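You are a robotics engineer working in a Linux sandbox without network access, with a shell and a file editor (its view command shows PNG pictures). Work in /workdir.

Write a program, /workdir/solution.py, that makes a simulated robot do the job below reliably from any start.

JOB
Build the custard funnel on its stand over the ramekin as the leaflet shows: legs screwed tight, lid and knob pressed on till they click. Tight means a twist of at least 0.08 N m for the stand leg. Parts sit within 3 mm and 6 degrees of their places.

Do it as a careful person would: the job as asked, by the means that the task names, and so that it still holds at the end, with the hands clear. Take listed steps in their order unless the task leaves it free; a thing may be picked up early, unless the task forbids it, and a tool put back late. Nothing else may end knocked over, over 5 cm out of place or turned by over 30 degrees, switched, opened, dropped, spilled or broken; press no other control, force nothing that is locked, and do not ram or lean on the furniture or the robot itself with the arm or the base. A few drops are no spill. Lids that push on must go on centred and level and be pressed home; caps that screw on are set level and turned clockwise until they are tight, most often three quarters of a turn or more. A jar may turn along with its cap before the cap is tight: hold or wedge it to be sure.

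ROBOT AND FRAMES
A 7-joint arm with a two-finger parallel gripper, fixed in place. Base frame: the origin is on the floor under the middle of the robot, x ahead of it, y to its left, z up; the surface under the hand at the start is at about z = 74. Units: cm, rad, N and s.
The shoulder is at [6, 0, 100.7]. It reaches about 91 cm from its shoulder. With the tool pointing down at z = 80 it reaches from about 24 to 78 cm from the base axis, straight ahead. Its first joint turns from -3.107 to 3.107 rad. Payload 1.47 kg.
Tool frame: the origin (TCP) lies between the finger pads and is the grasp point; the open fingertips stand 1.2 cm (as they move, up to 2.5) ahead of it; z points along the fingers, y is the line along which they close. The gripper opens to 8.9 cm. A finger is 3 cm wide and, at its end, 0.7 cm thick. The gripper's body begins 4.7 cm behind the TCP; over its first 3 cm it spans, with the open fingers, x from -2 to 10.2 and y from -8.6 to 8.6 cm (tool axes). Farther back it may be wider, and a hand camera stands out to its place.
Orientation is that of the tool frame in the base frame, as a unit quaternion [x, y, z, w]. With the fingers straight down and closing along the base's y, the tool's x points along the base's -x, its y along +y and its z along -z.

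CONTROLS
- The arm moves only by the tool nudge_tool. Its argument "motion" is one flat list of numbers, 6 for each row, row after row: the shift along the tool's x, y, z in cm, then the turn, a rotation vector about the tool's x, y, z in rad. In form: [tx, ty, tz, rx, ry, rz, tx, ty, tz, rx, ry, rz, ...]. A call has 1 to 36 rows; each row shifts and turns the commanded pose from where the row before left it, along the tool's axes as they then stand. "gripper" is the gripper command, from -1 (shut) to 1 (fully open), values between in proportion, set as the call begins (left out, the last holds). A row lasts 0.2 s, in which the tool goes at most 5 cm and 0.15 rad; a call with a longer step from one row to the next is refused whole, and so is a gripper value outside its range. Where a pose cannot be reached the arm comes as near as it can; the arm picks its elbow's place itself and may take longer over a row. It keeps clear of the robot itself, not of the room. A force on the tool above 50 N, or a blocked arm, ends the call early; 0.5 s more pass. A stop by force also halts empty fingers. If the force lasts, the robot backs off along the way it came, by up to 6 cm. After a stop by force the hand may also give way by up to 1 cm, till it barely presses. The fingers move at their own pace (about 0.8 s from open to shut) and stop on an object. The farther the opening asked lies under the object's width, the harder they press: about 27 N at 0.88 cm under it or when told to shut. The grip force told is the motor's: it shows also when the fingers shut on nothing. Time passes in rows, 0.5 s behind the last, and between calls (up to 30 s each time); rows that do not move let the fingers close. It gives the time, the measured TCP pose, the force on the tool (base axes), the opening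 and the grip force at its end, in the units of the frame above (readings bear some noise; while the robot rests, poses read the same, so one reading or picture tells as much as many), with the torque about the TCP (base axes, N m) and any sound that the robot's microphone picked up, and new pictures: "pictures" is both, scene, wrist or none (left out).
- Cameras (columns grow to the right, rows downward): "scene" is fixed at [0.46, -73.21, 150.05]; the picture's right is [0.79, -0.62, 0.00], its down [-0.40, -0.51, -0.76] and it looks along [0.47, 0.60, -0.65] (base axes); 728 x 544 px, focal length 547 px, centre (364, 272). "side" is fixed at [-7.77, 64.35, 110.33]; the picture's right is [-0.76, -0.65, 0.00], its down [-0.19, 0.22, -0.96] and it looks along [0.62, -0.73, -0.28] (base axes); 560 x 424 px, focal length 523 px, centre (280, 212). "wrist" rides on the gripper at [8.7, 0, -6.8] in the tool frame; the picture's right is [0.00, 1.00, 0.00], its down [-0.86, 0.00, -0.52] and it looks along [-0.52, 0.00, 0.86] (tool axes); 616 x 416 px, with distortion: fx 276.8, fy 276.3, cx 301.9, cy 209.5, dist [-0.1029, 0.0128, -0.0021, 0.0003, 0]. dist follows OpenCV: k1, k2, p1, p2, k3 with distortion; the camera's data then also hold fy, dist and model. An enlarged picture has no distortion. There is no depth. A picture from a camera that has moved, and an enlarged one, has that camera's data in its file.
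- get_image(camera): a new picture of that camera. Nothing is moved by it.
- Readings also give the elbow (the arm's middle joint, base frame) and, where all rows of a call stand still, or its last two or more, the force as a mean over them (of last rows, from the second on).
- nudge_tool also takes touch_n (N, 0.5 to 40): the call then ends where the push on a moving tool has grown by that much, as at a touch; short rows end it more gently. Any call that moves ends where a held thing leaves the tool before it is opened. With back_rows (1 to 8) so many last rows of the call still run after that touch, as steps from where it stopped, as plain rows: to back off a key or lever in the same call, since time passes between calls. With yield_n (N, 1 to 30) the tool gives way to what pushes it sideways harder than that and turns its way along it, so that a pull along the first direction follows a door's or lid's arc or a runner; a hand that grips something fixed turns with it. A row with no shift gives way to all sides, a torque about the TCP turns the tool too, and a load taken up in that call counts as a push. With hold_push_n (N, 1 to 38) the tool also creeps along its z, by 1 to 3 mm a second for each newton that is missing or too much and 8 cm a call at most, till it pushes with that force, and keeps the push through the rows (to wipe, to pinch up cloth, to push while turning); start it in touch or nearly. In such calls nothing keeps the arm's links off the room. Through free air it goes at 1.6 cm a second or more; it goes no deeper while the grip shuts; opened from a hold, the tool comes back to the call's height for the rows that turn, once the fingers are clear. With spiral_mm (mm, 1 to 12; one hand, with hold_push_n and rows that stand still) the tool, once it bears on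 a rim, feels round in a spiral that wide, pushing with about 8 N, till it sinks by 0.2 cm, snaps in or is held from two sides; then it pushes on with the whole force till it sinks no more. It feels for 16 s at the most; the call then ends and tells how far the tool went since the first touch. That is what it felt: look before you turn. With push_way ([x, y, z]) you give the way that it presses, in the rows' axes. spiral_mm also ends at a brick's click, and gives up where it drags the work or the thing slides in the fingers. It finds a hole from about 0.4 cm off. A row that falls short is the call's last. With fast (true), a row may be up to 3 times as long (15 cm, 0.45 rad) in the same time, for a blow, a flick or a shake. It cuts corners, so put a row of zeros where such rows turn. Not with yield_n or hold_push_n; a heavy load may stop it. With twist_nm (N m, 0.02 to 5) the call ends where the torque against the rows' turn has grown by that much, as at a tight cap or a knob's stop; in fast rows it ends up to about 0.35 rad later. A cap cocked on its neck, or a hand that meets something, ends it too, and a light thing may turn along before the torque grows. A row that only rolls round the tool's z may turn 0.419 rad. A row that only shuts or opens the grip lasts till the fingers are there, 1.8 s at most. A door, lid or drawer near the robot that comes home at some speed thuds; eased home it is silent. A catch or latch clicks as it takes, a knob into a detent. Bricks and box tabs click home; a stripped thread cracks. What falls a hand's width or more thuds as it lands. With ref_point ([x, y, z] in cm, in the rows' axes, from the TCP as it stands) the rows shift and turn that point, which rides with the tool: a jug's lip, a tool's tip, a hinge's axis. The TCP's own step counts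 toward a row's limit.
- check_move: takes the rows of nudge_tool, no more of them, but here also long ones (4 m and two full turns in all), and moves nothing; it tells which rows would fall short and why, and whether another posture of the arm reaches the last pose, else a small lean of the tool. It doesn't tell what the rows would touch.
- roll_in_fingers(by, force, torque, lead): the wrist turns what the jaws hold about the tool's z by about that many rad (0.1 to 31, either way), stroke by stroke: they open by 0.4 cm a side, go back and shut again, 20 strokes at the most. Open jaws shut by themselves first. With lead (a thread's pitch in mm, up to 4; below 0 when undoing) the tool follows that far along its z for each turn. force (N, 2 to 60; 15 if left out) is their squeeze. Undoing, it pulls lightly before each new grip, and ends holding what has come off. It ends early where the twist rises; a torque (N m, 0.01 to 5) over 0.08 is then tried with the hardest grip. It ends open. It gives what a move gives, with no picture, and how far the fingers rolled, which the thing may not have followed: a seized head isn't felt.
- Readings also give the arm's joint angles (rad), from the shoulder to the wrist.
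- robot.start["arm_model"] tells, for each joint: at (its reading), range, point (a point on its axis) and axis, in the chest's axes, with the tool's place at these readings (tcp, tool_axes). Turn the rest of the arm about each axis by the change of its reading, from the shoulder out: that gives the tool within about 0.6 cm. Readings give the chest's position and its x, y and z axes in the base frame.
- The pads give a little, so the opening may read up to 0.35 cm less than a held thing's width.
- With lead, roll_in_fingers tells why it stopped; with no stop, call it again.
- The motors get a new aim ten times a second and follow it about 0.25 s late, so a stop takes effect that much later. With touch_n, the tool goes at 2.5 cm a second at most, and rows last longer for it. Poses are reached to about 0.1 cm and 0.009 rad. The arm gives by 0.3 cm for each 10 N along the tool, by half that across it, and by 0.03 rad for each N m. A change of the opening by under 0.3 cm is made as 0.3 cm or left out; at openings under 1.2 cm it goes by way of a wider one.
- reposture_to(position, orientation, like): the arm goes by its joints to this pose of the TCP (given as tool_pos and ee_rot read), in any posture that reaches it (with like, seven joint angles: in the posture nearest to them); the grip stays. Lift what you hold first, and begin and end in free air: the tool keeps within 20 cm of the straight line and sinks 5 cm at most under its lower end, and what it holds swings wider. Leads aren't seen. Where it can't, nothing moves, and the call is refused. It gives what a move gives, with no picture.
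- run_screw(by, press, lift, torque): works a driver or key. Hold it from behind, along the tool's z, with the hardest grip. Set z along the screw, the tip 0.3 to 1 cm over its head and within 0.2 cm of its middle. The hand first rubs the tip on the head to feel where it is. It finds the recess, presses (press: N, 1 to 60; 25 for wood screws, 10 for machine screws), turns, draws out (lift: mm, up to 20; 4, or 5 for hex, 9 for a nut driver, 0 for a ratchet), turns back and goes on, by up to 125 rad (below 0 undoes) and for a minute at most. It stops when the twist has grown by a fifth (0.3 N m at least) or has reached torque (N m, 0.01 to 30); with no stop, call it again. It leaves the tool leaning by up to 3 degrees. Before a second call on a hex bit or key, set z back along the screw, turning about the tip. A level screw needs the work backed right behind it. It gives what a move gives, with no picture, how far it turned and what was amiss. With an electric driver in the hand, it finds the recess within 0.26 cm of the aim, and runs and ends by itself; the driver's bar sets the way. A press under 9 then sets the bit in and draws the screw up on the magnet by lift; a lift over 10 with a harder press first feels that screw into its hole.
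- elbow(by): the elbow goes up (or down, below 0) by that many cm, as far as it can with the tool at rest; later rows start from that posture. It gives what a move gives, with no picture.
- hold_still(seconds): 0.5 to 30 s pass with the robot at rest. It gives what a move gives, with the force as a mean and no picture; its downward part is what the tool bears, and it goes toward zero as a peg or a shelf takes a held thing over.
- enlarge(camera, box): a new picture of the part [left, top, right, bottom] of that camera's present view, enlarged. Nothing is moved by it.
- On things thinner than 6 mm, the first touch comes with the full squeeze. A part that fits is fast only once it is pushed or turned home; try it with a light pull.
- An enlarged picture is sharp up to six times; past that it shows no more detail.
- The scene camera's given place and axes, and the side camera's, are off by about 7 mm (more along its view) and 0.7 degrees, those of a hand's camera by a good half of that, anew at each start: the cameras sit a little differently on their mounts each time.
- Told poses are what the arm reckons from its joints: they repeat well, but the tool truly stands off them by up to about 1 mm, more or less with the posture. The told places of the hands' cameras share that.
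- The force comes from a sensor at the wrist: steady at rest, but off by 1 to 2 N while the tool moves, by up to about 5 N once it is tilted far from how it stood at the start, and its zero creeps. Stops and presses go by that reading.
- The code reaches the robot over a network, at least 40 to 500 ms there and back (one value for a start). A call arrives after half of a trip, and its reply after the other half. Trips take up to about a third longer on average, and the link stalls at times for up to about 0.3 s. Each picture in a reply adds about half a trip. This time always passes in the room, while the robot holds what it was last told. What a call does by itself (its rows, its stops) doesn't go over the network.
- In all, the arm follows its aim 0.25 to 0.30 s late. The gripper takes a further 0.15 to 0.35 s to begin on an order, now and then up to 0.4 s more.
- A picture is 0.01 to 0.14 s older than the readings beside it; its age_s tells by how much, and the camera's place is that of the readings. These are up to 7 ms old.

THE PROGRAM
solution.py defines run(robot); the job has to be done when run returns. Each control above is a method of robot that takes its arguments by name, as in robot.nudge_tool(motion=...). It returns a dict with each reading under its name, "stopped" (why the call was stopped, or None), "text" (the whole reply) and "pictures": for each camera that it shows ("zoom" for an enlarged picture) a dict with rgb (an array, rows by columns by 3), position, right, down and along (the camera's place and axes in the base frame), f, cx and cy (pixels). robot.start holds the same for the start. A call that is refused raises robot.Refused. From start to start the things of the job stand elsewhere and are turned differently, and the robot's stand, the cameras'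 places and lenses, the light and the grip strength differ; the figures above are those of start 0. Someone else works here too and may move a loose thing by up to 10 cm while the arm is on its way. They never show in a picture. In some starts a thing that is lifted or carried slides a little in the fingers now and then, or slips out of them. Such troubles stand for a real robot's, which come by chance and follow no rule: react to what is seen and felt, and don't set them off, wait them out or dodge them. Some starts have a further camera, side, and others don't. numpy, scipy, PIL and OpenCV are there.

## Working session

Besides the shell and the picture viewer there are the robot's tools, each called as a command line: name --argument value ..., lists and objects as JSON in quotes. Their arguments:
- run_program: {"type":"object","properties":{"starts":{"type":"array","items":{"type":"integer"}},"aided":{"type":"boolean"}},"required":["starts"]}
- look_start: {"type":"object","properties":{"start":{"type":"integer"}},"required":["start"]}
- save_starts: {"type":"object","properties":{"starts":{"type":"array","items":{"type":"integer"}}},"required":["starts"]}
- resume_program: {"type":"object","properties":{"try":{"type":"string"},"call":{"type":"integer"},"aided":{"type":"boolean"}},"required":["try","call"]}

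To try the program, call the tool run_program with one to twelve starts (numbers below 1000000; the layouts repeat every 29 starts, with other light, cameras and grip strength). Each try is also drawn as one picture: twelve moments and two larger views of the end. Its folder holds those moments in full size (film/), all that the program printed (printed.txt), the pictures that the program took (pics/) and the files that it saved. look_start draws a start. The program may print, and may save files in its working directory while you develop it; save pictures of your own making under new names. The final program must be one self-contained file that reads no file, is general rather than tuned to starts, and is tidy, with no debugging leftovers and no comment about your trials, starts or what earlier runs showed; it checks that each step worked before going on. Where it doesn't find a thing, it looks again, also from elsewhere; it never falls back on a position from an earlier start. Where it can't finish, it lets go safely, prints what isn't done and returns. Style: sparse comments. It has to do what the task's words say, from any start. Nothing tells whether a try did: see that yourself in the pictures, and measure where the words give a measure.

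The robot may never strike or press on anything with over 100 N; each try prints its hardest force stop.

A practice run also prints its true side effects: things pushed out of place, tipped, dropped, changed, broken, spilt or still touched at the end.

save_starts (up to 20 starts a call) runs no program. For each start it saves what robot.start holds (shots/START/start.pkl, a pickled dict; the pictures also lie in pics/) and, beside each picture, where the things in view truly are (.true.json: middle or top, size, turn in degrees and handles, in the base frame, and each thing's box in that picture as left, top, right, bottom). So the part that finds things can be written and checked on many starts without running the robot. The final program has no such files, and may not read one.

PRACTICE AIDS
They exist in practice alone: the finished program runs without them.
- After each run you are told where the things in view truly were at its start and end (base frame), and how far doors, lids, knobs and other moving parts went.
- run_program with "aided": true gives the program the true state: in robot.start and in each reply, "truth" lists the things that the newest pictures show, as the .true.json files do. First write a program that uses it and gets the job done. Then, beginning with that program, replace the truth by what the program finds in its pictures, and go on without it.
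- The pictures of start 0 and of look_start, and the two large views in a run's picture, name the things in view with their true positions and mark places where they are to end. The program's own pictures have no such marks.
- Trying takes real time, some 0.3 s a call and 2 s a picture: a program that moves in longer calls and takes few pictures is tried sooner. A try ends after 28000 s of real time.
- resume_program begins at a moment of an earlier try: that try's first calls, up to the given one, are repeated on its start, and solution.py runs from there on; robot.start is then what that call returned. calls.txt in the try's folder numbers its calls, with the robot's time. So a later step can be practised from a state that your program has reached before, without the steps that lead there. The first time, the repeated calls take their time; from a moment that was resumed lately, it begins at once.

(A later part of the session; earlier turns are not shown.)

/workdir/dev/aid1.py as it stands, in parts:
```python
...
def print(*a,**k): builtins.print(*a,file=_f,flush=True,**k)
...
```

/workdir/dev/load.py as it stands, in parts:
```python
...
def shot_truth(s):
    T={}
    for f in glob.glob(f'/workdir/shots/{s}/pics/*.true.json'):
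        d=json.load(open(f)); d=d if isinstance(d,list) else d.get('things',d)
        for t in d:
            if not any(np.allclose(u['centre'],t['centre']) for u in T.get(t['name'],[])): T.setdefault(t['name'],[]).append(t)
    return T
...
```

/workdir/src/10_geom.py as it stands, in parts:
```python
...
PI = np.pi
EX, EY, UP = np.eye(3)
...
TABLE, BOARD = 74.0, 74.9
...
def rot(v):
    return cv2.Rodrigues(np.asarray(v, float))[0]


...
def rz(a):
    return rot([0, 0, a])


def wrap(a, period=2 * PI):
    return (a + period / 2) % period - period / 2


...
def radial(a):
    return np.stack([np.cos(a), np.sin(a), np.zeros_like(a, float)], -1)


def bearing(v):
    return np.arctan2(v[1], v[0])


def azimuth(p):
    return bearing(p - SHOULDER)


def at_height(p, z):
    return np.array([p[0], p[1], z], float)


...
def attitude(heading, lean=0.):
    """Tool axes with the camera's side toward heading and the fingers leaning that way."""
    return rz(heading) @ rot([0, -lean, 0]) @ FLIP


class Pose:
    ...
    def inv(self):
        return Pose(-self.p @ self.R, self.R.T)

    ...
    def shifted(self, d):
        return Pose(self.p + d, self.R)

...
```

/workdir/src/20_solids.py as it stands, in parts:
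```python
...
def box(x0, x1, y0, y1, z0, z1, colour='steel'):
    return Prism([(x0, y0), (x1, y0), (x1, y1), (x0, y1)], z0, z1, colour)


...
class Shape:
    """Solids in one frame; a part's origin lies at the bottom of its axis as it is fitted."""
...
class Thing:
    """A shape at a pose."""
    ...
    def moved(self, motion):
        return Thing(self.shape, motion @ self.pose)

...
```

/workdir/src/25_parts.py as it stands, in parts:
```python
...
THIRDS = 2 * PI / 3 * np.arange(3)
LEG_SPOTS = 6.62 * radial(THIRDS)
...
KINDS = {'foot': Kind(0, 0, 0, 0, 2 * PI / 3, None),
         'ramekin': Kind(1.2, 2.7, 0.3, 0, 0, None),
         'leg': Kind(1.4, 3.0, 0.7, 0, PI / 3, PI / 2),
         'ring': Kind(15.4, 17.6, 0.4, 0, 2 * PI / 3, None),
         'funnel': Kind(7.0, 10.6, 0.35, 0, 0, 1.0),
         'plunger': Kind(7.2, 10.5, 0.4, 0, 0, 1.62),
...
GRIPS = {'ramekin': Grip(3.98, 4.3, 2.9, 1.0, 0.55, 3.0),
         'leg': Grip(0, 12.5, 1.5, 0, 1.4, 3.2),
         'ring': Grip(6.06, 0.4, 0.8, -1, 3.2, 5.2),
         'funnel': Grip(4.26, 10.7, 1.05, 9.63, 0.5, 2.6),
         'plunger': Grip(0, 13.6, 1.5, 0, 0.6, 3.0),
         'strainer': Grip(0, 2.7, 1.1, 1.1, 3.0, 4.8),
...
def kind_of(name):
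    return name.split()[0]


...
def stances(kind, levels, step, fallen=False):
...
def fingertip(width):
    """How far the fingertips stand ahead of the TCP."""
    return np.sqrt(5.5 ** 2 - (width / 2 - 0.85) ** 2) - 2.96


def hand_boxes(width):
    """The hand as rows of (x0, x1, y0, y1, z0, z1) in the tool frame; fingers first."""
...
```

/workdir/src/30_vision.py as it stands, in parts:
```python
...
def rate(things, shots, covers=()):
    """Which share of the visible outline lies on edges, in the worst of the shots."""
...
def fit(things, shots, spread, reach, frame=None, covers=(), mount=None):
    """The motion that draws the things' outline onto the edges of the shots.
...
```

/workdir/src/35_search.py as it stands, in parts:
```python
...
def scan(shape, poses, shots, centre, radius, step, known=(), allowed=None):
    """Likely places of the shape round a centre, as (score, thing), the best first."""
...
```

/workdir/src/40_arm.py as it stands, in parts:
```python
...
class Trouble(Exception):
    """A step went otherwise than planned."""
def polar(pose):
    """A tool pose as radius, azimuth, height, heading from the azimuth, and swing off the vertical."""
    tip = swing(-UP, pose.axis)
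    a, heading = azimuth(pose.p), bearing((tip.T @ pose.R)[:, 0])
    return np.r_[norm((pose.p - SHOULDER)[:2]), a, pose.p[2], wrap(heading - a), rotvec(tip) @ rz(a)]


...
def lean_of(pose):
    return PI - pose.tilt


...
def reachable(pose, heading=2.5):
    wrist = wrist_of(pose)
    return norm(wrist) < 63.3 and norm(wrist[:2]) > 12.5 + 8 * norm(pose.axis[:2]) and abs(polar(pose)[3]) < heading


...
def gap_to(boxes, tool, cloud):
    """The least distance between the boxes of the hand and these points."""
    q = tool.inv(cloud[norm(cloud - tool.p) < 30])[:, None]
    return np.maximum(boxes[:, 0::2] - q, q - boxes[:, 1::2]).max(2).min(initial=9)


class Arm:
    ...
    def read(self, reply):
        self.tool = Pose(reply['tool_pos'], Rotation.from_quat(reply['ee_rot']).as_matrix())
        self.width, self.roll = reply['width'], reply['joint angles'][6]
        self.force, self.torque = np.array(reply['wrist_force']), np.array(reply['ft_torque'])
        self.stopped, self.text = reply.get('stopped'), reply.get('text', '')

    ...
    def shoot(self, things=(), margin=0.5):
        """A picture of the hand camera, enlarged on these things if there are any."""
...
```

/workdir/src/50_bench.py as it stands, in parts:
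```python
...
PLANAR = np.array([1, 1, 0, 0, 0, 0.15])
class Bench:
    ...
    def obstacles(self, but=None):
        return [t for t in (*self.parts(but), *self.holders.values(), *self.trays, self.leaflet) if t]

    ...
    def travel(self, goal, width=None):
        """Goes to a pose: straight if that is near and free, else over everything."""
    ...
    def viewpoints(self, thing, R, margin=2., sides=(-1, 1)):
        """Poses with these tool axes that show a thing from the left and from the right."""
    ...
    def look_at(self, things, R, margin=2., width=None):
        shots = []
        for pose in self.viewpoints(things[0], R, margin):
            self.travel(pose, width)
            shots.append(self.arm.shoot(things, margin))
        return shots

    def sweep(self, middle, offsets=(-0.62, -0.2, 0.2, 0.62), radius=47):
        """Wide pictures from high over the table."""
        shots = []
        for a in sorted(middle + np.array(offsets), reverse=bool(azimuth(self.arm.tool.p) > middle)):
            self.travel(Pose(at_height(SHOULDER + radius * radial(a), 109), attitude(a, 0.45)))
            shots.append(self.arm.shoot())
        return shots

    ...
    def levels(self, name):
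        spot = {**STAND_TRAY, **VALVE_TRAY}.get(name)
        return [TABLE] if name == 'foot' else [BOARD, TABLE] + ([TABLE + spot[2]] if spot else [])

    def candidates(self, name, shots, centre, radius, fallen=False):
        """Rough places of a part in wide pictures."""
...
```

```bash
cd /workdir && cat dev/hook.py dev/r_survey.py dev/load.py build.py; ls src; cat src/00*.py
```

```text
# ---- dev harness
import pickle as _pk, builtins as _b, time as _time, traceback as _tb
np.set_printoptions(precision=2,suppress=True,linewidth=220)
_out=open('out.txt','w')
def log(*a): _b.print(*a,file=_out,flush=True)
class Spy:
    def __init__(s,robot,n=0):
        s.r=robot; s.start=robot.start; s.Refused=robot.Refused; s.n=n; s.rec=[]; s.last=robot.start; s.tag=''; s.T={}; s.see(robot.start)
    def see(s,d):
        new={}
        for t in d.get('truth') or []: new.setdefault(t['name'],[]).append(t)
        s.T.update(new)
    def __getattr__(s,name):
        def call(**k):
            d=getattr(s.r,name)(**k); s.n+=1; s.see(d)
            if 'tool_pos' in d: s.last=d
            for cam,p in (d.get('pictures') or {}).items():
                p['id']=f'{s.n:03d}_{cam}'
                s.rec.append(dict(id=p['id'],tag=s.tag,p=s.last['tool_pos'],q=s.last['ee_rot'],w=s.last['width'],truth=d.get('truth'),cam=k.get('camera')))
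            if name not in('get_image','enlarge'):
                extra=[l for l in d['text'].split('\n') if l.split(':')[0] not in ('clock','tool_pos','ee_rot','wrist_force','ft_torque','width','grasp_force','joint angles','elbow','chest position','chest axes',"joints allow a turn about the tool's z of")]
                o={a:b for a,b in k.items() if a!='motion'}
                log(f"  #{s.n} t{d.get('clock')} n{len(k.get('motion',[]))//6}",o or '',np.array(d.get('tool_pos',0)),'F',np.array(d.get('wrist_force',0)),'Mz',d.get('ft_torque',[0]*3)[2],'w',d.get('width'),'j',np.array(d.get('joint angles',[0]*7))[[2,4,5,6]],extra or '')
            return d
        return call
    def save(s): _pk.dump(s.rec,open('log.pkl','wb'))
def run(robot):
    robot=Spy(robot)
    try:
        t0=_time.process_time(); b=Bench(robot); b.survey()
        log('cpu',_time.process_time()-t0,'fix',b.arm.fix.p,np.degrees(rotvec(b.arm.fix.R)),'trays',len(b.trays))
        N={'stand foot':'foot','orange ramekin':'ramekin','stand ring':'ring','steel funnel':'funnel','plunger':'plunger','strainer disc':'strainer','coil spring':'spring','spring collar':'collar','finger bar':'bar','stand leg':'leg','funnel lid':'lid','plunger knob':'knob'}
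        T={}
        for r in robot.rec:
            for t in r['truth'] or []:
                if t['name'] in N: T.setdefault(N[t['name']],[]).append(t['centre'])
        log('ERR',*['%s %.1f'%(n,norm(np.array(T[kind_of(n)])-t.middle).min()) for n,t in {**b.stand,**b.loose}.items()])
    except Exception: log(_tb.format_exc())
    finally: robot.save()
import sys, glob, json, pickle, os
for _f in sorted(glob.glob('/workdir/src/*.py')):
    exec(compile(open(_f).read(),_f,'exec'))
np.set_printoptions(precision=3,suppress=True,linewidth=200)
from PIL import Image
def loadpic(path):
    d=json.load(open(path+'.json')); d={k:(np.array(v) if isinstance(v,list) else v) for k,v in d.items()}
    d['rgb']=np.array(Image.open(path+'.png').convert('RGB')); return d
def montage(ims,cols,out='/workdir/pics/m.png',scale=1):
    ims=[cv2.resize(i,None,fx=scale,fy=scale,interpolation=cv2.INTER_AREA) if scale!=1 else i for i in ims]
    h=max(i.shape[0] for i in ims); w=max(i.shape[1] for i in ims); rows=(len(ims)+cols-1)//cols
    W=np.zeros((h*rows,w*cols,3),np.uint8)
    for k,i in enumerate(ims): W[k//cols*h:k//cols*h+i.shape[0],k%cols*w:k%cols*w+i.shape[1]]=i
    Image.fromarray(W).save(out)
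def draw(shot,things,im=None,col=(0,255,0),covers=(),k=1):
    im=cv2.resize(shot.rgb,None,fx=k,fy=k,interpolation=cv2.INTER_CUBIC) if im is None else im
    if not isinstance(things,list): things=[things]
    for t in things:
        P,T,_=shot.outline([t],covers)
        for u,v in (shot.project(P)+0.5)*k-0.5: cv2.circle(im,(int(round(u*4)),int(round(v*4))),2,col,-1,cv2.LINE_AA,2)
    return im
NAMES={'stand foot':'foot','orange ramekin':'ramekin','stand ring':'ring','steel funnel':'funnel','plunger':'plunger','strainer disc':'strainer','coil spring':'spring','spring collar':'collar','finger bar':'bar','stand leg':'leg','funnel lid':'lid','plunger knob':'knob'}
def tpose(t):
    n=NAMES[t['name']]; y=np.radians(t['yaw']); p=np.array([*t['centre'][:2],t['foot_top_z'][0]])
    if n in('foot','ring'): y+=PI/2
    if n=='ring': p=p-0.93*radial(y)
    return Pose(p,rz(y))
def shot_truth(s):
    T={}
    for f in glob.glob(f'/workdir/shots/{s}/pics/*.true.json'):
        d=json.load(open(f)); d=d if isinstance(d,list) else d.get('things',d)
        for t in d:
            if not any(np.allclose(u['centre'],t['centre']) for u in T.get(t['name'],[])): T.setdefault(t['name'],[]).append(t)
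    return T
def loadrun(d):
    d='/workdir/runs/'+d; R=pickle.load(open(d+'/log.pkl','rb'))
    fs=[f[:-4] for f in sorted(glob.glob(d+'/pics/*.png'),key=lambda f:int(os.path.basename(f).split('_')[0])) if not os.path.basename(f).startswith('000_')]
    fs=fs[len(fs)-len(R):]
    for r,f in zip(R,fs): r['file']=f; r['tool']=Pose(r['p'],Rotation.from_quat(r['q']).as_matrix())
    return R
def recshot(r,fix=Pose()):
    if 'pic' not in r: r['pic']=loadpic(r['file'])
    f=Thing(Shape(*[box(*b) for b in hand_boxes(r['w'])[:9]+0.06*np.array([-1,1]*3)]),r['tool'])
    return Shot(r['pic'],fix,[f]) if r['cam']=='wrist' else Shot(r['pic'])
import sys,glob
s=''.join(open(f).read() for f in sorted(glob.glob('/workdir/src/*.py'))).rstrip()+'\n'
for f in sys.argv[1:]: s+='\n\n'+open(f).read()
open('/workdir/solution.py','w').write(s); compile(s,'solution.py','exec'); print(len(s.split('\n')),'lines')
10_geom.py
20_solids.py
25_parts.py
30_vision.py
35_search.py
40_arm.py
50_bench.pycat: 'src/00*.py': No such file or directory
```

run_program --starts '[3,19]' --aided true

```text
start 3: the program ran to its end; ended at 38 s after 23 calls; force stops 0; side effects: none; picture: runs/013_start3/film.png
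truly, at the start (base frame, cm): stand foot middle [39.6, -4.5, 75.1], turned -90.0 degrees; orange ramekin middle [32.6, 12.5, 77.3], turned 161.0 degrees; stand ring middle [43.1, 28.1, 76.3], turned -89.0 degrees; steel funnel middle [50.0, 13.0, 80.8], turned -89.0 degrees; plunger middle [57.1, -20.9, 82.4], turned -92.0 degrees; strainer disc middle [32.8, -25.3, 76.6], turned -163.0 degrees; coil spring middle [62.5, -42.6, 74.6], turned -92.0 degrees; spring collar middle [56.6, -33.9, 76.1], turned -92.0 degrees; finger bar middle [48.2, -31.5, 76.2], turned -92.0 degrees; stand leg middle [57.1, 33.5, 82.7], turned -89.0 degrees; stand leg middle [57.2, 27.5, 82.7], turned -89.0 degrees; stand leg middle [57.3, 21.5, 82.7], turned -89.0 degrees; funnel lid middle [51.3, -42.8, 76.1], turned 175.0 degrees; plunger knob middle [64.8, -40.1, 75.5], turned -178.0 degrees; funnel stand board middle [45.8, 21.7, 76.7], turned -89.0 degrees
truly, at the end (base frame, cm): stand foot middle [39.6, -4.5, 75.1], turned -90.0 degrees; orange ramekin middle [32.6, 12.5, 77.3], turned 161.0 degrees; stand ring middle [43.1, 28.1, 76.3], turned -89.0 degrees; steel funnel middle [50.0, 13.0, 80.8], turned -89.0 degrees; plunger middle [57.1, -20.9, 82.4], turned -92.0 degrees; strainer disc middle [32.8, -25.3, 76.6], turned -163.0 degrees; coil spring middle [62.5, -42.6, 74.6], turned -92.0 degrees; spring collar middle [56.6, -33.9, 76.1], turned -92.0 degrees; finger bar middle [48.2, -31.5, 76.2], turned -92.0 degrees; stand leg middle [57.1, 33.5, 82.7], turned -89.0 degrees; stand leg middle [57.2, 27.5, 82.7], turned -89.0 degrees; stand leg middle [57.3, 21.5, 82.7], turned -89.0 degrees; funnel lid middle [51.3, -42.8, 76.1], turned 175.0 degrees; plunger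 knob middle [64.8, -40.1, 75.5], turned -178.0 degrees; funnel stand board middle [45.8, 21.7, 76.7], turned -89.0 degrees; funnel valve board middle [45.2, -31.4, 75.6], turned -92.0 degrees

start 19: the program ran to its end; ended at 40 s after 23 calls; force stops 0; side effects: none; picture: runs/013_start19/film.png
truly, at the start (base frame, cm): stand foot middle [57.0, 30.8, 75.1], turned -47.0 degrees; orange ramekin middle [32.0, 29.0, 77.3], turned -148.0 degrees; stand ring middle [24.8, 46.5, 76.3], turned -42.0 degrees; steel funnel middle [40.6, 41.3, 80.8], turned -42.0 degrees; plunger middle [73.2, 19.5, 82.4], turned -46.0 degrees; strainer disc middle [58.0, 1.7, 76.6], turned -124.0 degrees; coil spring middle [74.6, 12.9, 76.5], turned 15.0 degrees; spring collar middle [82.2, 10.2, 76.1], turned -46.0 degrees; finger bar middle [74.7, 5.7, 76.2], turned -46.0 degrees; stand leg middle [30.4, 60.3, 82.7], turned -42.0 degrees; stand leg middle [34.9, 56.4, 82.7], turned -42.0 degrees; stand leg middle [39.4, 52.4, 82.7], turned -42.0 degrees; funnel lid middle [74.6, -9.0, 76.1], turned -100.0 degrees; plunger knob middle [68.2, 5.6, 76.4], turned -104.0 degrees; funnel valve board middle [72.6, 3.6, 75.6], turned -46.0 degrees
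truly, at the end (base frame, cm): stand foot middle [57.0, 30.8, 75.1], turned -47.0 degrees; orange ramekin middle [32.0, 29.0, 77.3], turned -148.0 degrees; stand ring middle [24.8, 46.5, 76.3], turned -42.0 degrees; steel funnel middle [40.6, 41.3, 80.8], turned -42.0 degrees; plunger middle [73.2, 19.5, 82.4], turned -46.0 degrees; strainer disc middle [58.0, 1.7, 76.6], turned -124.0 degrees; coil spring middle [74.6, 12.9, 76.5], turned 15.0 degrees; spring collar middle [82.2, 10.2, 76.1], turned -46.0 degrees; finger bar middle [74.7, 5.7, 76.2], turned -46.0 degrees; stand leg middle [30.4, 60.3, 82.7], turned -42.0 degrees; stand leg middle [34.9, 56.4, 82.7], turned -42.0 degrees; stand leg middle [39.4, 52.4, 82.7], turned -42.0 degrees; funnel lid middle [74.6, -9.0, 76.1], turned -100.0 degrees; plunger knob middle [68.2, 5.6, 76.4], turned -104.0 degrees; funnel stand board middle [31.4, 44.1, 76.7], turned -42.0 degrees; funnel leaflet middle [80.4, 42.5, 87.3], turned -40.0 degrees
```

```bash
cd /workdir; cut -c1-220 runs/013_start3/out.txt; tail -3 runs/013_start19/out.txt
```

```text
  #2 t1.2 n2  [ 41.03  25.57 109.03] F [-0.1  0.1  0.1] Mz 0.0 w 8.87 j [-0.01  0.    1.44 -2.51] 
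  #4 t7.6 n23  [ 47.3   22.49 108.96] F [-0.3 -0.1 -0.4] Mz -0.01 w 8.87 j [ 0.19  0.11  0.84 -0.09] 
  #6 t9.8 n7  [ 52.81   3.72 108.95] F [-0.1 -0.5  0. ] Mz 0.02 w 8.87 j [ 0.02  0.02  0.84 -0.01] 
  #8 t12.0 n7  [ 50.6  -14.86 109.12] F [-0.7 -0.5 -0.2] Mz 0.03 w 8.87 j [-0.14 -0.08  0.84  0.05] 
  #10 t14.3 n7  [ 40.64 -31.69 109.06] F [-0.2 -0.3 -0.4] Mz 0.01 w 8.87 j [-0.3  -0.18  0.85  0.14] 
  #12 t19.3 n8  [ 34.94 -12.38 102.02] F [ 0.1 -0.3  0.1] Mz 0.01 w 8.87 j [-0.19 -0.1   1.31 -0.19] 
  #14 t21.5 n7  [40.83  3.94 93.88] F [-0.2 -0.3  0.1] Mz 0.01 w 8.87 j [0.11 0.04 1.02 0.19] 
  #16 t26.1 n19  [41.91 -8.62 93.96] F [-0.1 -0.3  0. ] Mz 0.0 w 8.87 j [-0.4  -0.14  1.02 -2.1 ] 
  #18 t28.2 n6  [ 30.43  -4.78 102.08] F [ 0.1 -0.3  0.3] Mz 0.01 w 8.87 j [-0.23 -0.17  1.43 -1.98] 
  #20 t36.0 n35  [ 47.76  -3.64 101.98] F [ 0.1 -0.1 -0.2] Mz 0.0 w 8.87 j [0.54 0.13 1.25 2.02] 
  #22 t38.2 n7  [33.11 -1.33 94.03] F [0.3 0.2 0. ] Mz 0.01 w 8.87 j [0.43 0.31 1.17 1.89] 
cpu 23.144096663 fix [0.33 0.18 0.26] [-0.26  0.15  0.09] trays 2
ERR foot 0.1 plunger 0.2 collar 0.2 bar 0.1 leg 1 0.1 leg 2 0.1 leg 3 0.1 ring 1.0 funnel 0.1 lid 0.3 ramekin 0.3 strainer 0.2 knob 0.1 spring 0.9
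  #22 t39.6 n6  [49.88 28.77 93.93] F [ 0.2 -0.2 -0.2] Mz 0.0 w 8.89 j [-0.69  0.19  1.09  2.  ] 
cpu 22.703971534999997 fix [-0.14  0.05  0.29] [ 0.01  0.4  -0.2 ] trays 2
ERR foot 0.1 plunger 0.2 collar 0.2 bar 0.1 leg 1 0.3 leg 2 0.3 leg 3 0.2 ring 1.2 funnel 0.3 lid 0.3 ramekin 0.1 strainer 0.4 knob 0.2 spring 0.1
```

View /workdir/runs/013_start3/film.png

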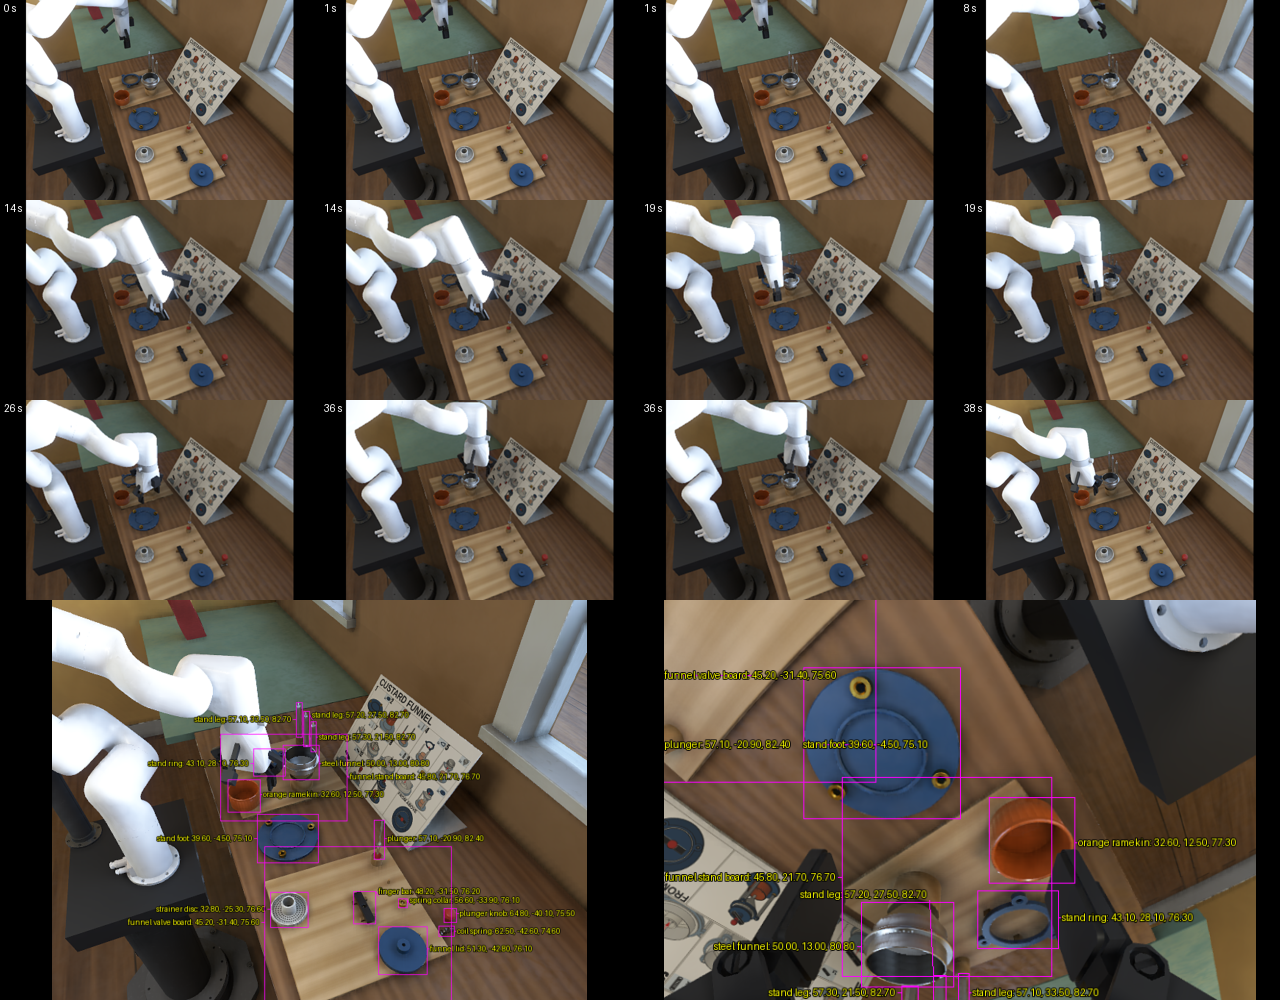

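```bash
cd /workdir && python3 -c "
exec(open('dev/load.py').read())
T=shot_truth(3)
for n in ('coil spring','funnel lid'): print(T[n])
T=shot_truth(8); print(T['plunger knob'])
T=shot_truth(0); print(T['funnel lid'])
"; cat dev/aid1.py | cut -c1-220; sed -n 30,87p dev/base1.py | cut -c1-200; grep -h -i "heard\|stopp" runs/0{06,07,08,09,10}_start0/out.txt | cut -c1-330 | head -24
```

```text
[{'name': 'coil spring', 'centre': [62.5, -42.6, 74.6], 'size': [1.2, 1.2, 3.2], 'yaw': -92.0, 'tilt': 90, 'foot_top_z': [73.8, 75.4]}]
[{'name': 'funnel lid', 'centre': [51.3, -42.8, 76.1], 'size': [9.7, 9.7, 2.4], 'yaw': 175.0, 'tilt': 0, 'foot_top_z': [74.9, 77.3]}]
[{'name': 'plunger knob', 'centre': [68.8, -48.2, 75.2], 'size': [2.7, 2.7, 3.0], 'yaw': -80.0, 'tilt': 77, 'foot_top_z': [73.0, 77.4]}]
[{'name': 'funnel lid', 'centre': [44.3, -53.8, 76.1], 'size': [9.7, 9.7, 2.4], 'yaw': 7.0, 'tilt': 11, 'foot_top_z': [73.9, 78.2]}]
import sys,builtins
_f=open('out.txt','w')
def print(*a,**k): builtins.print(*a,file=_f,flush=True,**k)
def u(a): return np.array([np.cos(a),np.sin(a),0])
def roll(a,by,dz=0,**k):
    n=int(np.ceil(abs(by)/0.4)); return a.take(a.r.nudge_tool(motion=[0,0,dz/n,0,0,by/n]*n,**k))
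def screw(a):
    for i in range(7):
        by=2.65-a.d['joint angles'][6]
        roll(a,by,hold_push_n=4,twist_nm=0.1); a.say('turn')
        if a.d['stopped']: break
        a.grip(2.6); roll(a,-5*np.pi/3); a.grip(0); a.say('regrip')
    a.grip(0,3); a.say('rest')
    a.take(a.r.nudge_tool(motion=[0,0,0,0,0,0.02]*20,hold_push_n=8,twist_nm=0.13)); a.say('tight')
    a.grip(0,3); a.say('rest')
    a.grip(2.6)
    def truth(s,*names):
        s.seen(s.r.get_image(camera='scene'))
        for n in names:
            for t in s.T[n]: print('   truth',n,t['centre'],'yaw',t['yaw'],'tilt',t['tilt'],t['foot_top_z'])
    def send(s,poses,**k):
        rows=[]; p,R=s.p,s.R
        for q,Q in poses:
            rows.append(np.r_[R.T@(q-p),Rot.from_matrix(R.T@Q).as_rotvec()]); p,R=q,Q
        for i in range(0,len(rows),36):
            d=s.take(s.r.nudge_tool(motion=[float(x) for x in np.ravel(rows[i:i+36])],**k))
            if d['stopped']: break
        return d
    def line(s,p,R=None,step=4.0,turn=0.13,**k):
        p=np.array(p,float); R=s.R if R is None else R
        w=Rot.from_matrix(s.R.T@R).as_rotvec()
        n=max(1,int(np.ceil(np.linalg.norm(p-s.p)/step)),int(np.ceil(np.linalg.norm(w)/turn)))
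        return s.send([(s.p+(p-s.p)*i/n,s.R@rv(w*i/n)) for i in range(1,n+1)],**k)
    def arc(s,p,R,step=4.0,turn=0.13,**k):
        p=np.array(p,float)
        def enc(p,R):
            h,sw=split(R); a=azim(p)
            return np.r_[np.linalg.norm(p[:2]-SH),a,p[2],wrap(h-a),sw]
        def dec(e): return np.array([SH[0]+e[0]*np.cos(e[1]),SH[1]+e[0]*np.sin(e[1]),e[2]]),rz(e[1]+e[3])@rv(e[4:])@FLIP
        a,b=enc(s.p,s.R),enc(p,R)
        j7=s.d['joint angles'][6]
        if abs(a[3])>2.4 and abs(j7)>2 and a[3]*j7>0: a[3]-=2*np.pi*np.sign(a[3])
        n=1
        while True:
            ps=[dec(a+(b-a)*i/n) for i in range(n+1)]
            if abs(b[3]-a[3])/n<1 and all(np.linalg.norm(u[0]-v[0])<=step and Rot.from_matrix(u[1].T@v[1]).magnitude()<=turn for u,v in zip(ps,ps[1:])): break
            n+=1
        return s.send(ps[1:],**k)
    def travel(s,p,R,z=103):
        if s.p[2]<z-0.5: s.line([s.p[0],s.p[1],z])
        s.arc([p[0],p[1],max(z,p[2])],R)
        return s.line(p,R)
    def grip(s,w,rows=1):
        return s.take(s.r.nudge_tool(motion=[0.]*6*rows,gripper=float(np.clip(w/8.9*2-1,-1,1))))
    def aim(s,target,R,dist):
        return np.array(target)-R@(CAMA*dist)-R@CAMP
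    def zoom(s,P,size,tag=''):
        q=s.R.T@(np.array(P)-s.p)-CAMP
        w=s.r.start['pictures'].get('wrist') or dict(f=277,cx=305,cy=208)
        x=q[1]; z=q@CAMA; y=q@np.array([-0.855,0,-0.5186])
        k=1-0.1*(x*x+y*y)/z/z
        u,v=w['cx']+w['f']*x/z*k,w['cy']+w['f']*y/z*k
        h=w['f']*size/2/z
        d=s.r.enlarge(camera='wrist',box=[max(0,int(u-h*1.48)),max(0,int(v-h)),min(616,int(u+h*1.48)),min(416,int(v+h))])
        s.seen(d); s.log.append(dict(tag=tag,pic=d['pictures']['zoom'],p=s.p,R=s.R,w=s.w,truth=d.get('truth')))
        return d
    def far(s,cam,P,size,tag=''):
        c=s.cams[cam]; q=np.array(P)-c['position']; z=q@c['along']
        u,v=c['cx']+c['f']*(q@c['right'])/z,c['cy']+c['f']*(q@c['down'])/z; h=c['f']*size/2/z
        H,W=c['rgb'].shape[:2]
        d=s.r.enlarge(camera=cam,box=[max(0,int(u-h*1.33)),max(0,int(v-h)),min(W,int(u+h*1.33)),min(H,int(v+h))]); s.seen(d)
    def getcams(s):
        s.cams={c:s.r.get_image(camera=c)['pictures'][c] for c in ('scene','side')}
    def save(s): pickle.dump(s.log,open('log.pkl','wb'))
touch t 176.9 p [43.6  -5.27 89.44] h 2.362 [-0.001  0.002] F [-0.1  0.6  0.4] M [-0.08  0.   -0.01] w 1.39 26.9 j7 -2.473 ["stopped in row 9: the force on the tool changed by as much as was asked; the commanded pose now lies on the row's line, as far along as the tool got"]
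turn t 221.3 p [43.6  -5.34 88.29] h -1.738 [ 0.    -0.003] F [-0.2  0.2  0.3] M [-0.05 -0.04 -0.13] w 1.39 27.4 j7 1.583 ['stopped in row 13: the torque grew by the amount asked; the commanded pose is now the measured one']
tight t 223.6 p [43.61 -5.34 88.29] h -1.751 [ 0.    -0.003] F [-1.3  0.4  0.8] M [-0.07 -0.04 -0.13] w 1.39 26.8 j7 1.595 ['stopped in row 3: the torque grew by the amount asked; the commanded pose is now the measured one']
touch t 246.4 p [ 45.48 -16.58  89.42] h 2.104 [-0.     0.004] F [-0.2 -0.3  0.2] M [ 0.01 -0.02 -0.02] w 1.39 26.8 j7 -2.499 ["stopped in row 10: the force on the tool changed by as much as was asked; the commanded pose now lies on the row's line, as far along as the tool got"]
turn t 290.9 p [ 45.49 -16.54  88.3 ] h -1.932 [ 0.002 -0.004] F [-0.2 -0.1  0.5] M [-0.02  0.   -0.14] w 1.39 27.4 j7 1.543 ['stopped in row 13: the torque grew by the amount asked; the commanded pose is now the measured one']
tight t 293.5 p [ 45.51 -16.55  88.3 ] h -1.967 [ 0.001 -0.003] F [-0.7  0.1  0.3] M [ 0.01 -0.04 -0.11] w 1.39 27.3 j7 1.578 ['stopped in row 3: the torque grew by the amount asked; the commanded pose is now the measured one']
touch t 318.9 p [46.07 -5.72 92.51] h 0.150 [-0.006 -0.006] F [-0.4  0.3 -1.2] M [ 0.01 -0.05 -0.01] w 1.39 26.5 j7 -0.269 ["stopped in row 8: the force on the tool changed by as much as was asked; the commanded pose now lies on the row's line, as far along as the tool got"]
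touch t 320.5 p [43.7  -5.43 92.69] h 0.545 [-0.001  0.002] F [-0.7  0.3  0.5] M [ 0.01  0.   -0.01] w 3.2 27.0 j7 -0.649 ["stopped in row 7: the force on the tool changed by as much as was asked; the commanded pose now lies on the row's line, as far along as the tool got"]
touch t 344.5 p [ 43.65 -10.33  93.05] h -1.568 [ 0.001 -0.001] F [-0.4  0.5  0.1] M [-0.13 -0.09  0.  ] w 0.51 26.4 j7 1.302 ["stopped in row 13: the force on the tool changed by as much as was asked; the commanded pose now lies on the row's line, as far along as the tool got"]
touch t 368.1 p [ 47.87 -10.36  96.07] h 1.003 [ 0.003 -0.004] F [0.  0.1 0.4] M [-0.03 -0.07  0.  ] w 0.61 25.8 j7 -1.251 ["stopped in row 20: the force on the tool changed by as much as was asked; the commanded pose now lies on the row's line, as far along as the tool got"]
down t 398.6 p [ 47.73 -10.4   92.89] h 0.164 [-0.002  0.002] F [0.  0.2 0.5] M [-0.03 -0.05 -0.01] w 3.03 26.9 j7 -0.412 ["stopped in row 18: the force on the tool changed by as much as was asked; the commanded pose now lies on the row's line, as far along as the tool got"]
down t 424.3 p [ 47.81 -10.38  94.33] h 0.505 [-0.002 -0.001] F [-0.5  0.4  0.8] M [-0.06 -0.03 -0.01] w 1.19 26.6 j7 -0.757 ["stopped in row 19: the force on the tool changed by as much as was asked; the commanded pose now lies on the row's line, as far along as the tool got"]
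down t 448.0 p [ 47.81 -10.43  94.35] h 0.495 [-0.002  0.   ] F [-0.3  0.1  1.3] M [-0.04 -0.04  0.  ] w 1.67 27.0 j7 -0.744 ["stopped in row 13: the force on the tool changed by as much as was asked; the commanded pose now lies on the row's line, as far along as the tool got"]
down t 475.5 p [ 47.87 -10.42  95.5 ] h 0.505 [0. 0.] F [-0.2  0.7 -0.1] M [-0.09  0.   -0.01] w 2.58 26.0 j7 -0.754 ["stopped in row 15: the force on the tool changed by as much as was asked; the commanded pose now lies on the row's line, as far along as the tool got"]
press t 480.3 p [ 47.92 -10.42  95.11] h 0.501 [-0.006 -0.009] F [0.6 0.3 0.3] M [-0.06 -0.03 -0.02] w 2.55 26.9 j7 -0.75 ['heard: snap', "stopped in row 20: the force on the tool changed by as much as was asked; the commanded pose now lies on the row's line, as far along as the tool got"]
down t 502.0 p [ 47.9  -10.56  96.46] h 1.729 [0.006 0.002] F [-0.5  0.2  0.9] M [-0.04 -0.01  0.  ] w 1.8 27.0 j7 -1.981 ["stopped in row 9: the force on the tool changed by as much as was asked; the commanded pose now lies on the row's line, as far along as the tool got"]
down t 524.8 p [ 47.79 -10.42  98.56] h 0.497 [-0.007 -0.002] F [-0.3  0.4  0.7] M [-0.09 -0.02  0.  ] w 2.58 26.5 j7 -0.744 ["stopped in row 7: the force on the tool changed by as much as was asked; the commanded pose now lies on the row's line, as far along as the tool got"]
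press t 528.8 p [ 47.87 -10.5   98.45] h 0.497 [-0.01  -0.006] F [-1.2  0.5  0.9] M [-0.14 -0.12  0.  ] w 2.58 27.0 j7 -0.744 ['heard: snap', "stopped in row 17: the force on the tool changed by as much as was asked; the commanded pose now lies on the row's line, as far along as the tool got"]grep: runs/006_start0/out.txt: No such file or directory
grep: runs/007_start0/out.txt: No such file or directory
```

```bash
cd /workdir && cat > src/55_find.py <<'EOF'
# ---------------------------------------------------------------- finding things exactly

LOOSELY = np.array([0.6, 0.6, 0.2, 0.1, 0.1, 0.2])
SURE = 0.3


def settle(thing, shots, spread, reach, covers=(), frame=None):
    """The thing fitted to the shots, as (rating, thing)."""
    thing = thing.moved(fit([thing], shots, spread, reach, frame, covers))
    return rate([thing], shots, covers), thing


def best_of(found):
    return max(found, key=lambda f: f[0], default=(0, None))


class Finder(Bench):
    def facing(self, thing, turn=0.):
        a = azimuth(thing.middle)
        for lean in np.arange(0, 0.95, 0.15):
            R = rz(a) @ rot([0, -lean, 0]) @ attitude(turn)
            if reachable(Pose(thing.middle + R @ [-4, 0, -8 - 0.7 * thing.shape.size], R)):
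                break
        return R

    def look_around(self, p):
        """Two wide pictures of the place."""
        region = Thing(Shape(box(-9, 9, -9, 9, 0, 4)), Pose(p))
        shots = []
        for pose in self.viewpoints(region, self.facing(region)):
            self.travel(pose)
            shots.append(self.arm.shoot())
        return shots

    def examine(self, name, guess, turn=0.):
        """The part as a close look shows it near the guess, or None."""
        kind = kind_of(name)
        self.loose[name] = guess
        shots, covers = self.look_at([guess], self.facing(guess, turn), width=8.9), self.covers(guess)
        step = 0.12 if kind == 'spring' else np.clip(guess.shape.size / 30, 0.15, 0.25)
        poses = stances(kind, self.levels(name), 2 * step, fallen=True)
        found = scan(guess.shape, poses, shots, guess.middle, 2.2, step, covers)
        rating, thing = best_of(settle(t, shots, LOOSELY, reach, covers)
                                for t, reach in [(guess, 0.5)] + [(t, 0.25) for _, t in found[:2]])
        rating, thing = settle(thing, shots, LOOSELY, 0.15, covers)
        return thing if rating > SURE else None

    def guesses(self, name):
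        """Where a part may be: where it was, near there, anywhere."""
        last = self.loose.get(name)
        if last:
            yield last, 0
            self.loose.pop(name)
            shots = self.look_around(at_height(last.middle, BOARD))
            for _, thing in self.candidates(name, shots, last.middle, 14, fallen=True)[:2]:
                yield thing, 0.9
        for radius, turn in ((47, -0.9), (36, 0)):
            self.loose.pop(name, None)
            shots = self.sweep(azimuth(self.foot.middle), radius=radius)
            self.find_stand(shots)
            for _, thing in self.candidates(name, shots, self.foot.middle, 55, fallen=True)[:3]:
                yield thing, turn

    def locate(self, name):
        for guess, turn in self.guesses(name):
            thing = self.examine(name, guess, turn)
            if thing:
                self.loose[name] = thing
                return thing
        self.loose.pop(name, None)
        raise Trouble('it is not to be seen')

    # ---- the stand

    @property
    def anchor(self):
        """The part of the stand that is best seen from above."""
        return 'ring' if 'ring' in self.stand else 'foot'

    def shift_stand(self, motion):
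        self.stand = {name: thing.moved(motion) for name, thing in self.stand.items()}

    def track_stand(self, shots, reach=0.3, also=()):
        """Follows a small shift of the stand; False if it is not there."""
        anchor = self.stand[self.anchor]
        covers = [*self.covers(anchor), *also]
        motion = fit([anchor], shots, reach * PLANAR, reach, covers=covers)
        covers = [t.moved(motion) if t in self.stand.values() else t for t in covers]
        if rate([anchor.moved(motion)], shots, covers) < SURE:
            return False
        self.shift_stand(motion)
        return True

    def find_stand(self, shots):
        """Finds the stand anew in wide pictures."""
        if self.track_stand(shots):
            return True
        anchor, before = self.stand[self.anchor], self.stand
        poses = stances(self.anchor, [anchor.pose.p[2]], 1.0)
        known = [*self.loose.values(), *([self.held.moved(shot.told @ self.arm.mount.inv) for shot in shots[:0]])]
        for _, thing in scan(anchor.shape, poses, shots, anchor.middle, 16, 0.7, known)[:2]:
            thing = thing.moved(fit([thing], shots, PLANAR, 0.6))
            motions = [thing.pose @ Pose(R=rz(a)) @ anchor.pose.inv for a in THIRDS]
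            self.shift_stand(max(motions, key=lambda m: rate([t.moved(m) for t in before.values()], shots)
                                 - 0.01 * abs(m.yaw)))
            if self.track_stand(shots):
                return True
            self.stand = before
        return False

    def search_stand(self):
        anchor = self.stand[self.anchor]
        if not (self.find_stand(self.look_around(anchor.middle)) or self.find_stand(self.sweep(azimuth(anchor.middle)))):
            raise Trouble('the stand is not to be seen')
EOF
cat > src/58_plan.py <<'EOF'
# ---------------------------------------------------------------- choosing grips

ROUND = np.arange(16) * PI / 8
Hold = namedtuple('Hold', 'cost tool opening contact')
Placing = namedtuple('Placing', 'cost spin lift stroke')


def corners_of(boxes):
    return np.array([(b[i], b[j], b[k]) for b in boxes for i in (0, 1) for j in (2, 3) for k in (4, 5)])


def tidy(kind, pose):
    """The pose of a round part, spun so that its y axis is level."""
    if KINDS[kind].period:
        return pose
    return Pose(pose.p, rz(bearing(pose.axis)) @ rot([0, pose.tilt, 0]))


class Planner(Finder):
    def over_ground(self, P):
        on_tray = np.zeros(len(P), bool)
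        for tray in self.trays:
            on_tray |= (abs(tray.pose.inv(P)[:, :2]) < [16.1, 15.1]).all(1)
        return (P[:, 2] - np.where(on_tray, BOARD, TABLE)).min()

    def seat(self, name, spin=0.):
        """Where the part belongs."""
        kind, foot = kind_of(name), self.foot.pose
        if kind == 'leg':
            p = foot(LEG_SPOTS[int(name[-1]) - 1])
        else:
            p = self.stand['funnel' if 'funnel' in self.stand else self.anchor].pose(KINDS[kind].seat * 0 * UP)
        return Pose(at_height(p, TABLE + KINDS[kind].seat), rz(foot.yaw + spin))

    def spins(self, kind):
        if kind == 'bar':
            ahead = (self.leaflet.pose.yaw if self.leaflet else azimuth(self.foot.middle)) - self.foot.pose.yaw
            return min(THIRDS, key=lambda a: abs(wrap(a - ahead, PI))) + np.array([-PI / 2, PI / 2])
        return THIRDS if kind == 'ring' else ROUND

    def placings(self, name, held):
        """The ways to bring a part that is held so to its seat, the best first."""
        kind = kind_of(name)
        spec, grip, found = KINDS[kind], GRIPS[kind], []
        stand = np.concatenate([t.cloud for t in self.stand.values()])
        others = np.concatenate([t.cloud for t in self.obstacles(name) if t not in self.stand.values()] or [stand[:0]])
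        boxes = np.r_[hand_boxes(grip.width)[:8], hand_boxes(grip.opening)]
        for spin in self.spins(kind):
            tool = self.seat(name, spin) @ held.inv
            if reachable(tool) and reachable(tool.shifted((spec.entry - spec.seat + 1.5) * UP)):
                for lift in np.arange(0, spec.drop + 0.01, 0.2):
                    gap = gap_to(boxes, tool.shifted(lift * UP), stand)
                    if gap > 0.04:
                        room = gap_to(boxes, tool.shifted(lift * UP), others)
                        cost = 0.1 * abs(polar(tool)[3]) + 0.3 * lift + max(0, 1 - gap) + max(0, 2.5 - room)
                        if room > 0.6:
                            found.append((Placing(cost, spin, lift, 0), polar(tool)[3]))
                        break
        if kind == 'leg':
            headings = np.array([h for _, h in found])
            for i, (placing, heading) in enumerate(found):
                stroke = 0
                while (abs(headings - (heading - stroke - PI / 8)) < 0.15).any():
                    stroke += PI / 8
                found[i] = placing._replace(cost=1.5 - 0.3 * stroke, stroke=stroke), heading
        return sorted(placing for placing, _ in found)

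    def approaches(self, kind, pose):
        """Tool axes that could take a part, as (cost, direction in the part, lean against its axis, axes)."""
        grip = GRIPS[kind]
        for way in {'leg': np.arange(6) * PI / 3, 'ring': THIRDS, 'bar': (-PI / 2, PI / 2)}.get(kind, ROUND):
            for side in (1, -1) if grip.radius else (1,):
                for lean in np.arange(-0.9, 1.3, 0.1):
                    R = pose.R @ attitude(way + side * PI / 2, lean)
                    tool = Pose(pose(grip.height * UP), R)
                    if abs(R[2, 1]) < 0.25 and lean_of(tool) < 1.05:
                        cost = 2 * lean ** 2 + 0.7 * abs(lean) + 2 * lean_of(tool) ** 2 + 0.1 * abs(polar(tool)[3])
                        yield cost + 0.2 * (R[2, 0] < -0.15), way, lean, R

    def reach_for(self, kind, pose, way, lean, R):
        """The deepest such grip that keeps the fingertips off the ground and off the part's own ledges."""
        grip = GRIPS[kind]
        spot = pose(grip.radius * radial(way) + grip.height * UP)
        low = np.clip(-2.5 * (lean if pose.tilt < 0.5 else R[2, 0]), -1, 1)
        tips = corners_of(np.r_[hand_boxes(grip.width)[[0, 4]], hand_boxes(grip.width + 1.2)[[0, 4]]])
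        for share in np.arange(1, 0.25, -0.08):
            contact = np.array([low, 0, fingertip(grip.width) - share * grip.depth])
            tool = Pose(spot - R @ contact, R)
            if self.over_ground(tool(tips)) > 0.12 and pose.inv(tool(tips))[:, 2].min() > grip.floor - 0.01:
                return share, tool, contact
        return 0, tool, contact

    def choose_hold(self, name, thing):
        kind = kind_of(name)
        grip, pose = GRIPS[kind], tidy(kind, thing.pose)
        near = [t.cloud for t in self.obstacles(name) if t not in self.trays and t is not self.holders.get(name)]
        best, placed = None, {}
        for cost, way, lean, R in sorted(self.approaches(kind, pose), key=lambda a: a[0]):
            if best and cost > best.cost:
                break
            share, tool, contact = self.reach_for(kind, pose, way, lean, R)
            body = hand_boxes(grip.opening)[[2, 3, 6, 7, 8, 9, 10, 11]]
            if not (share and reachable(tool) and reachable(tool.shifted(5 * UP))
                    and self.over_ground(tool(corners_of(body))) > 0.6 and gap_to(body, tool, thing.cloud) > 0.2):
                continue
            for opening in (grip.opening, grip.width + 1.0):
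                boxes = hand_boxes(opening)
                gaps = np.array([min(gap_to(boxes, tool.shifted(h * UP), P) for h in (0, 4)) for P in near])
                total = cost + 1.2 * (1 - share) + 0.3 * (opening < grip.opening) + (np.maximum(0, 1 - gaps) ** 2).sum()
                if gaps.min() < -0.15 or best and total > best.cost:
                    continue
                held = tool.inv @ pose
                key = (round(lean, 1), round(held.p[1]), round(share, 1))
                if key not in placed:
                    placed[key] = min([p.cost for p in self.placings(name, held)], default=np.inf)
                if total + placed[key] < (best.cost if best else np.inf):
                    best = Hold(total + placed[key], tool, opening, contact)
        if not best:
            raise Trouble('there is no way to take it')
        return best
EOF
```

```text
(no output)
```

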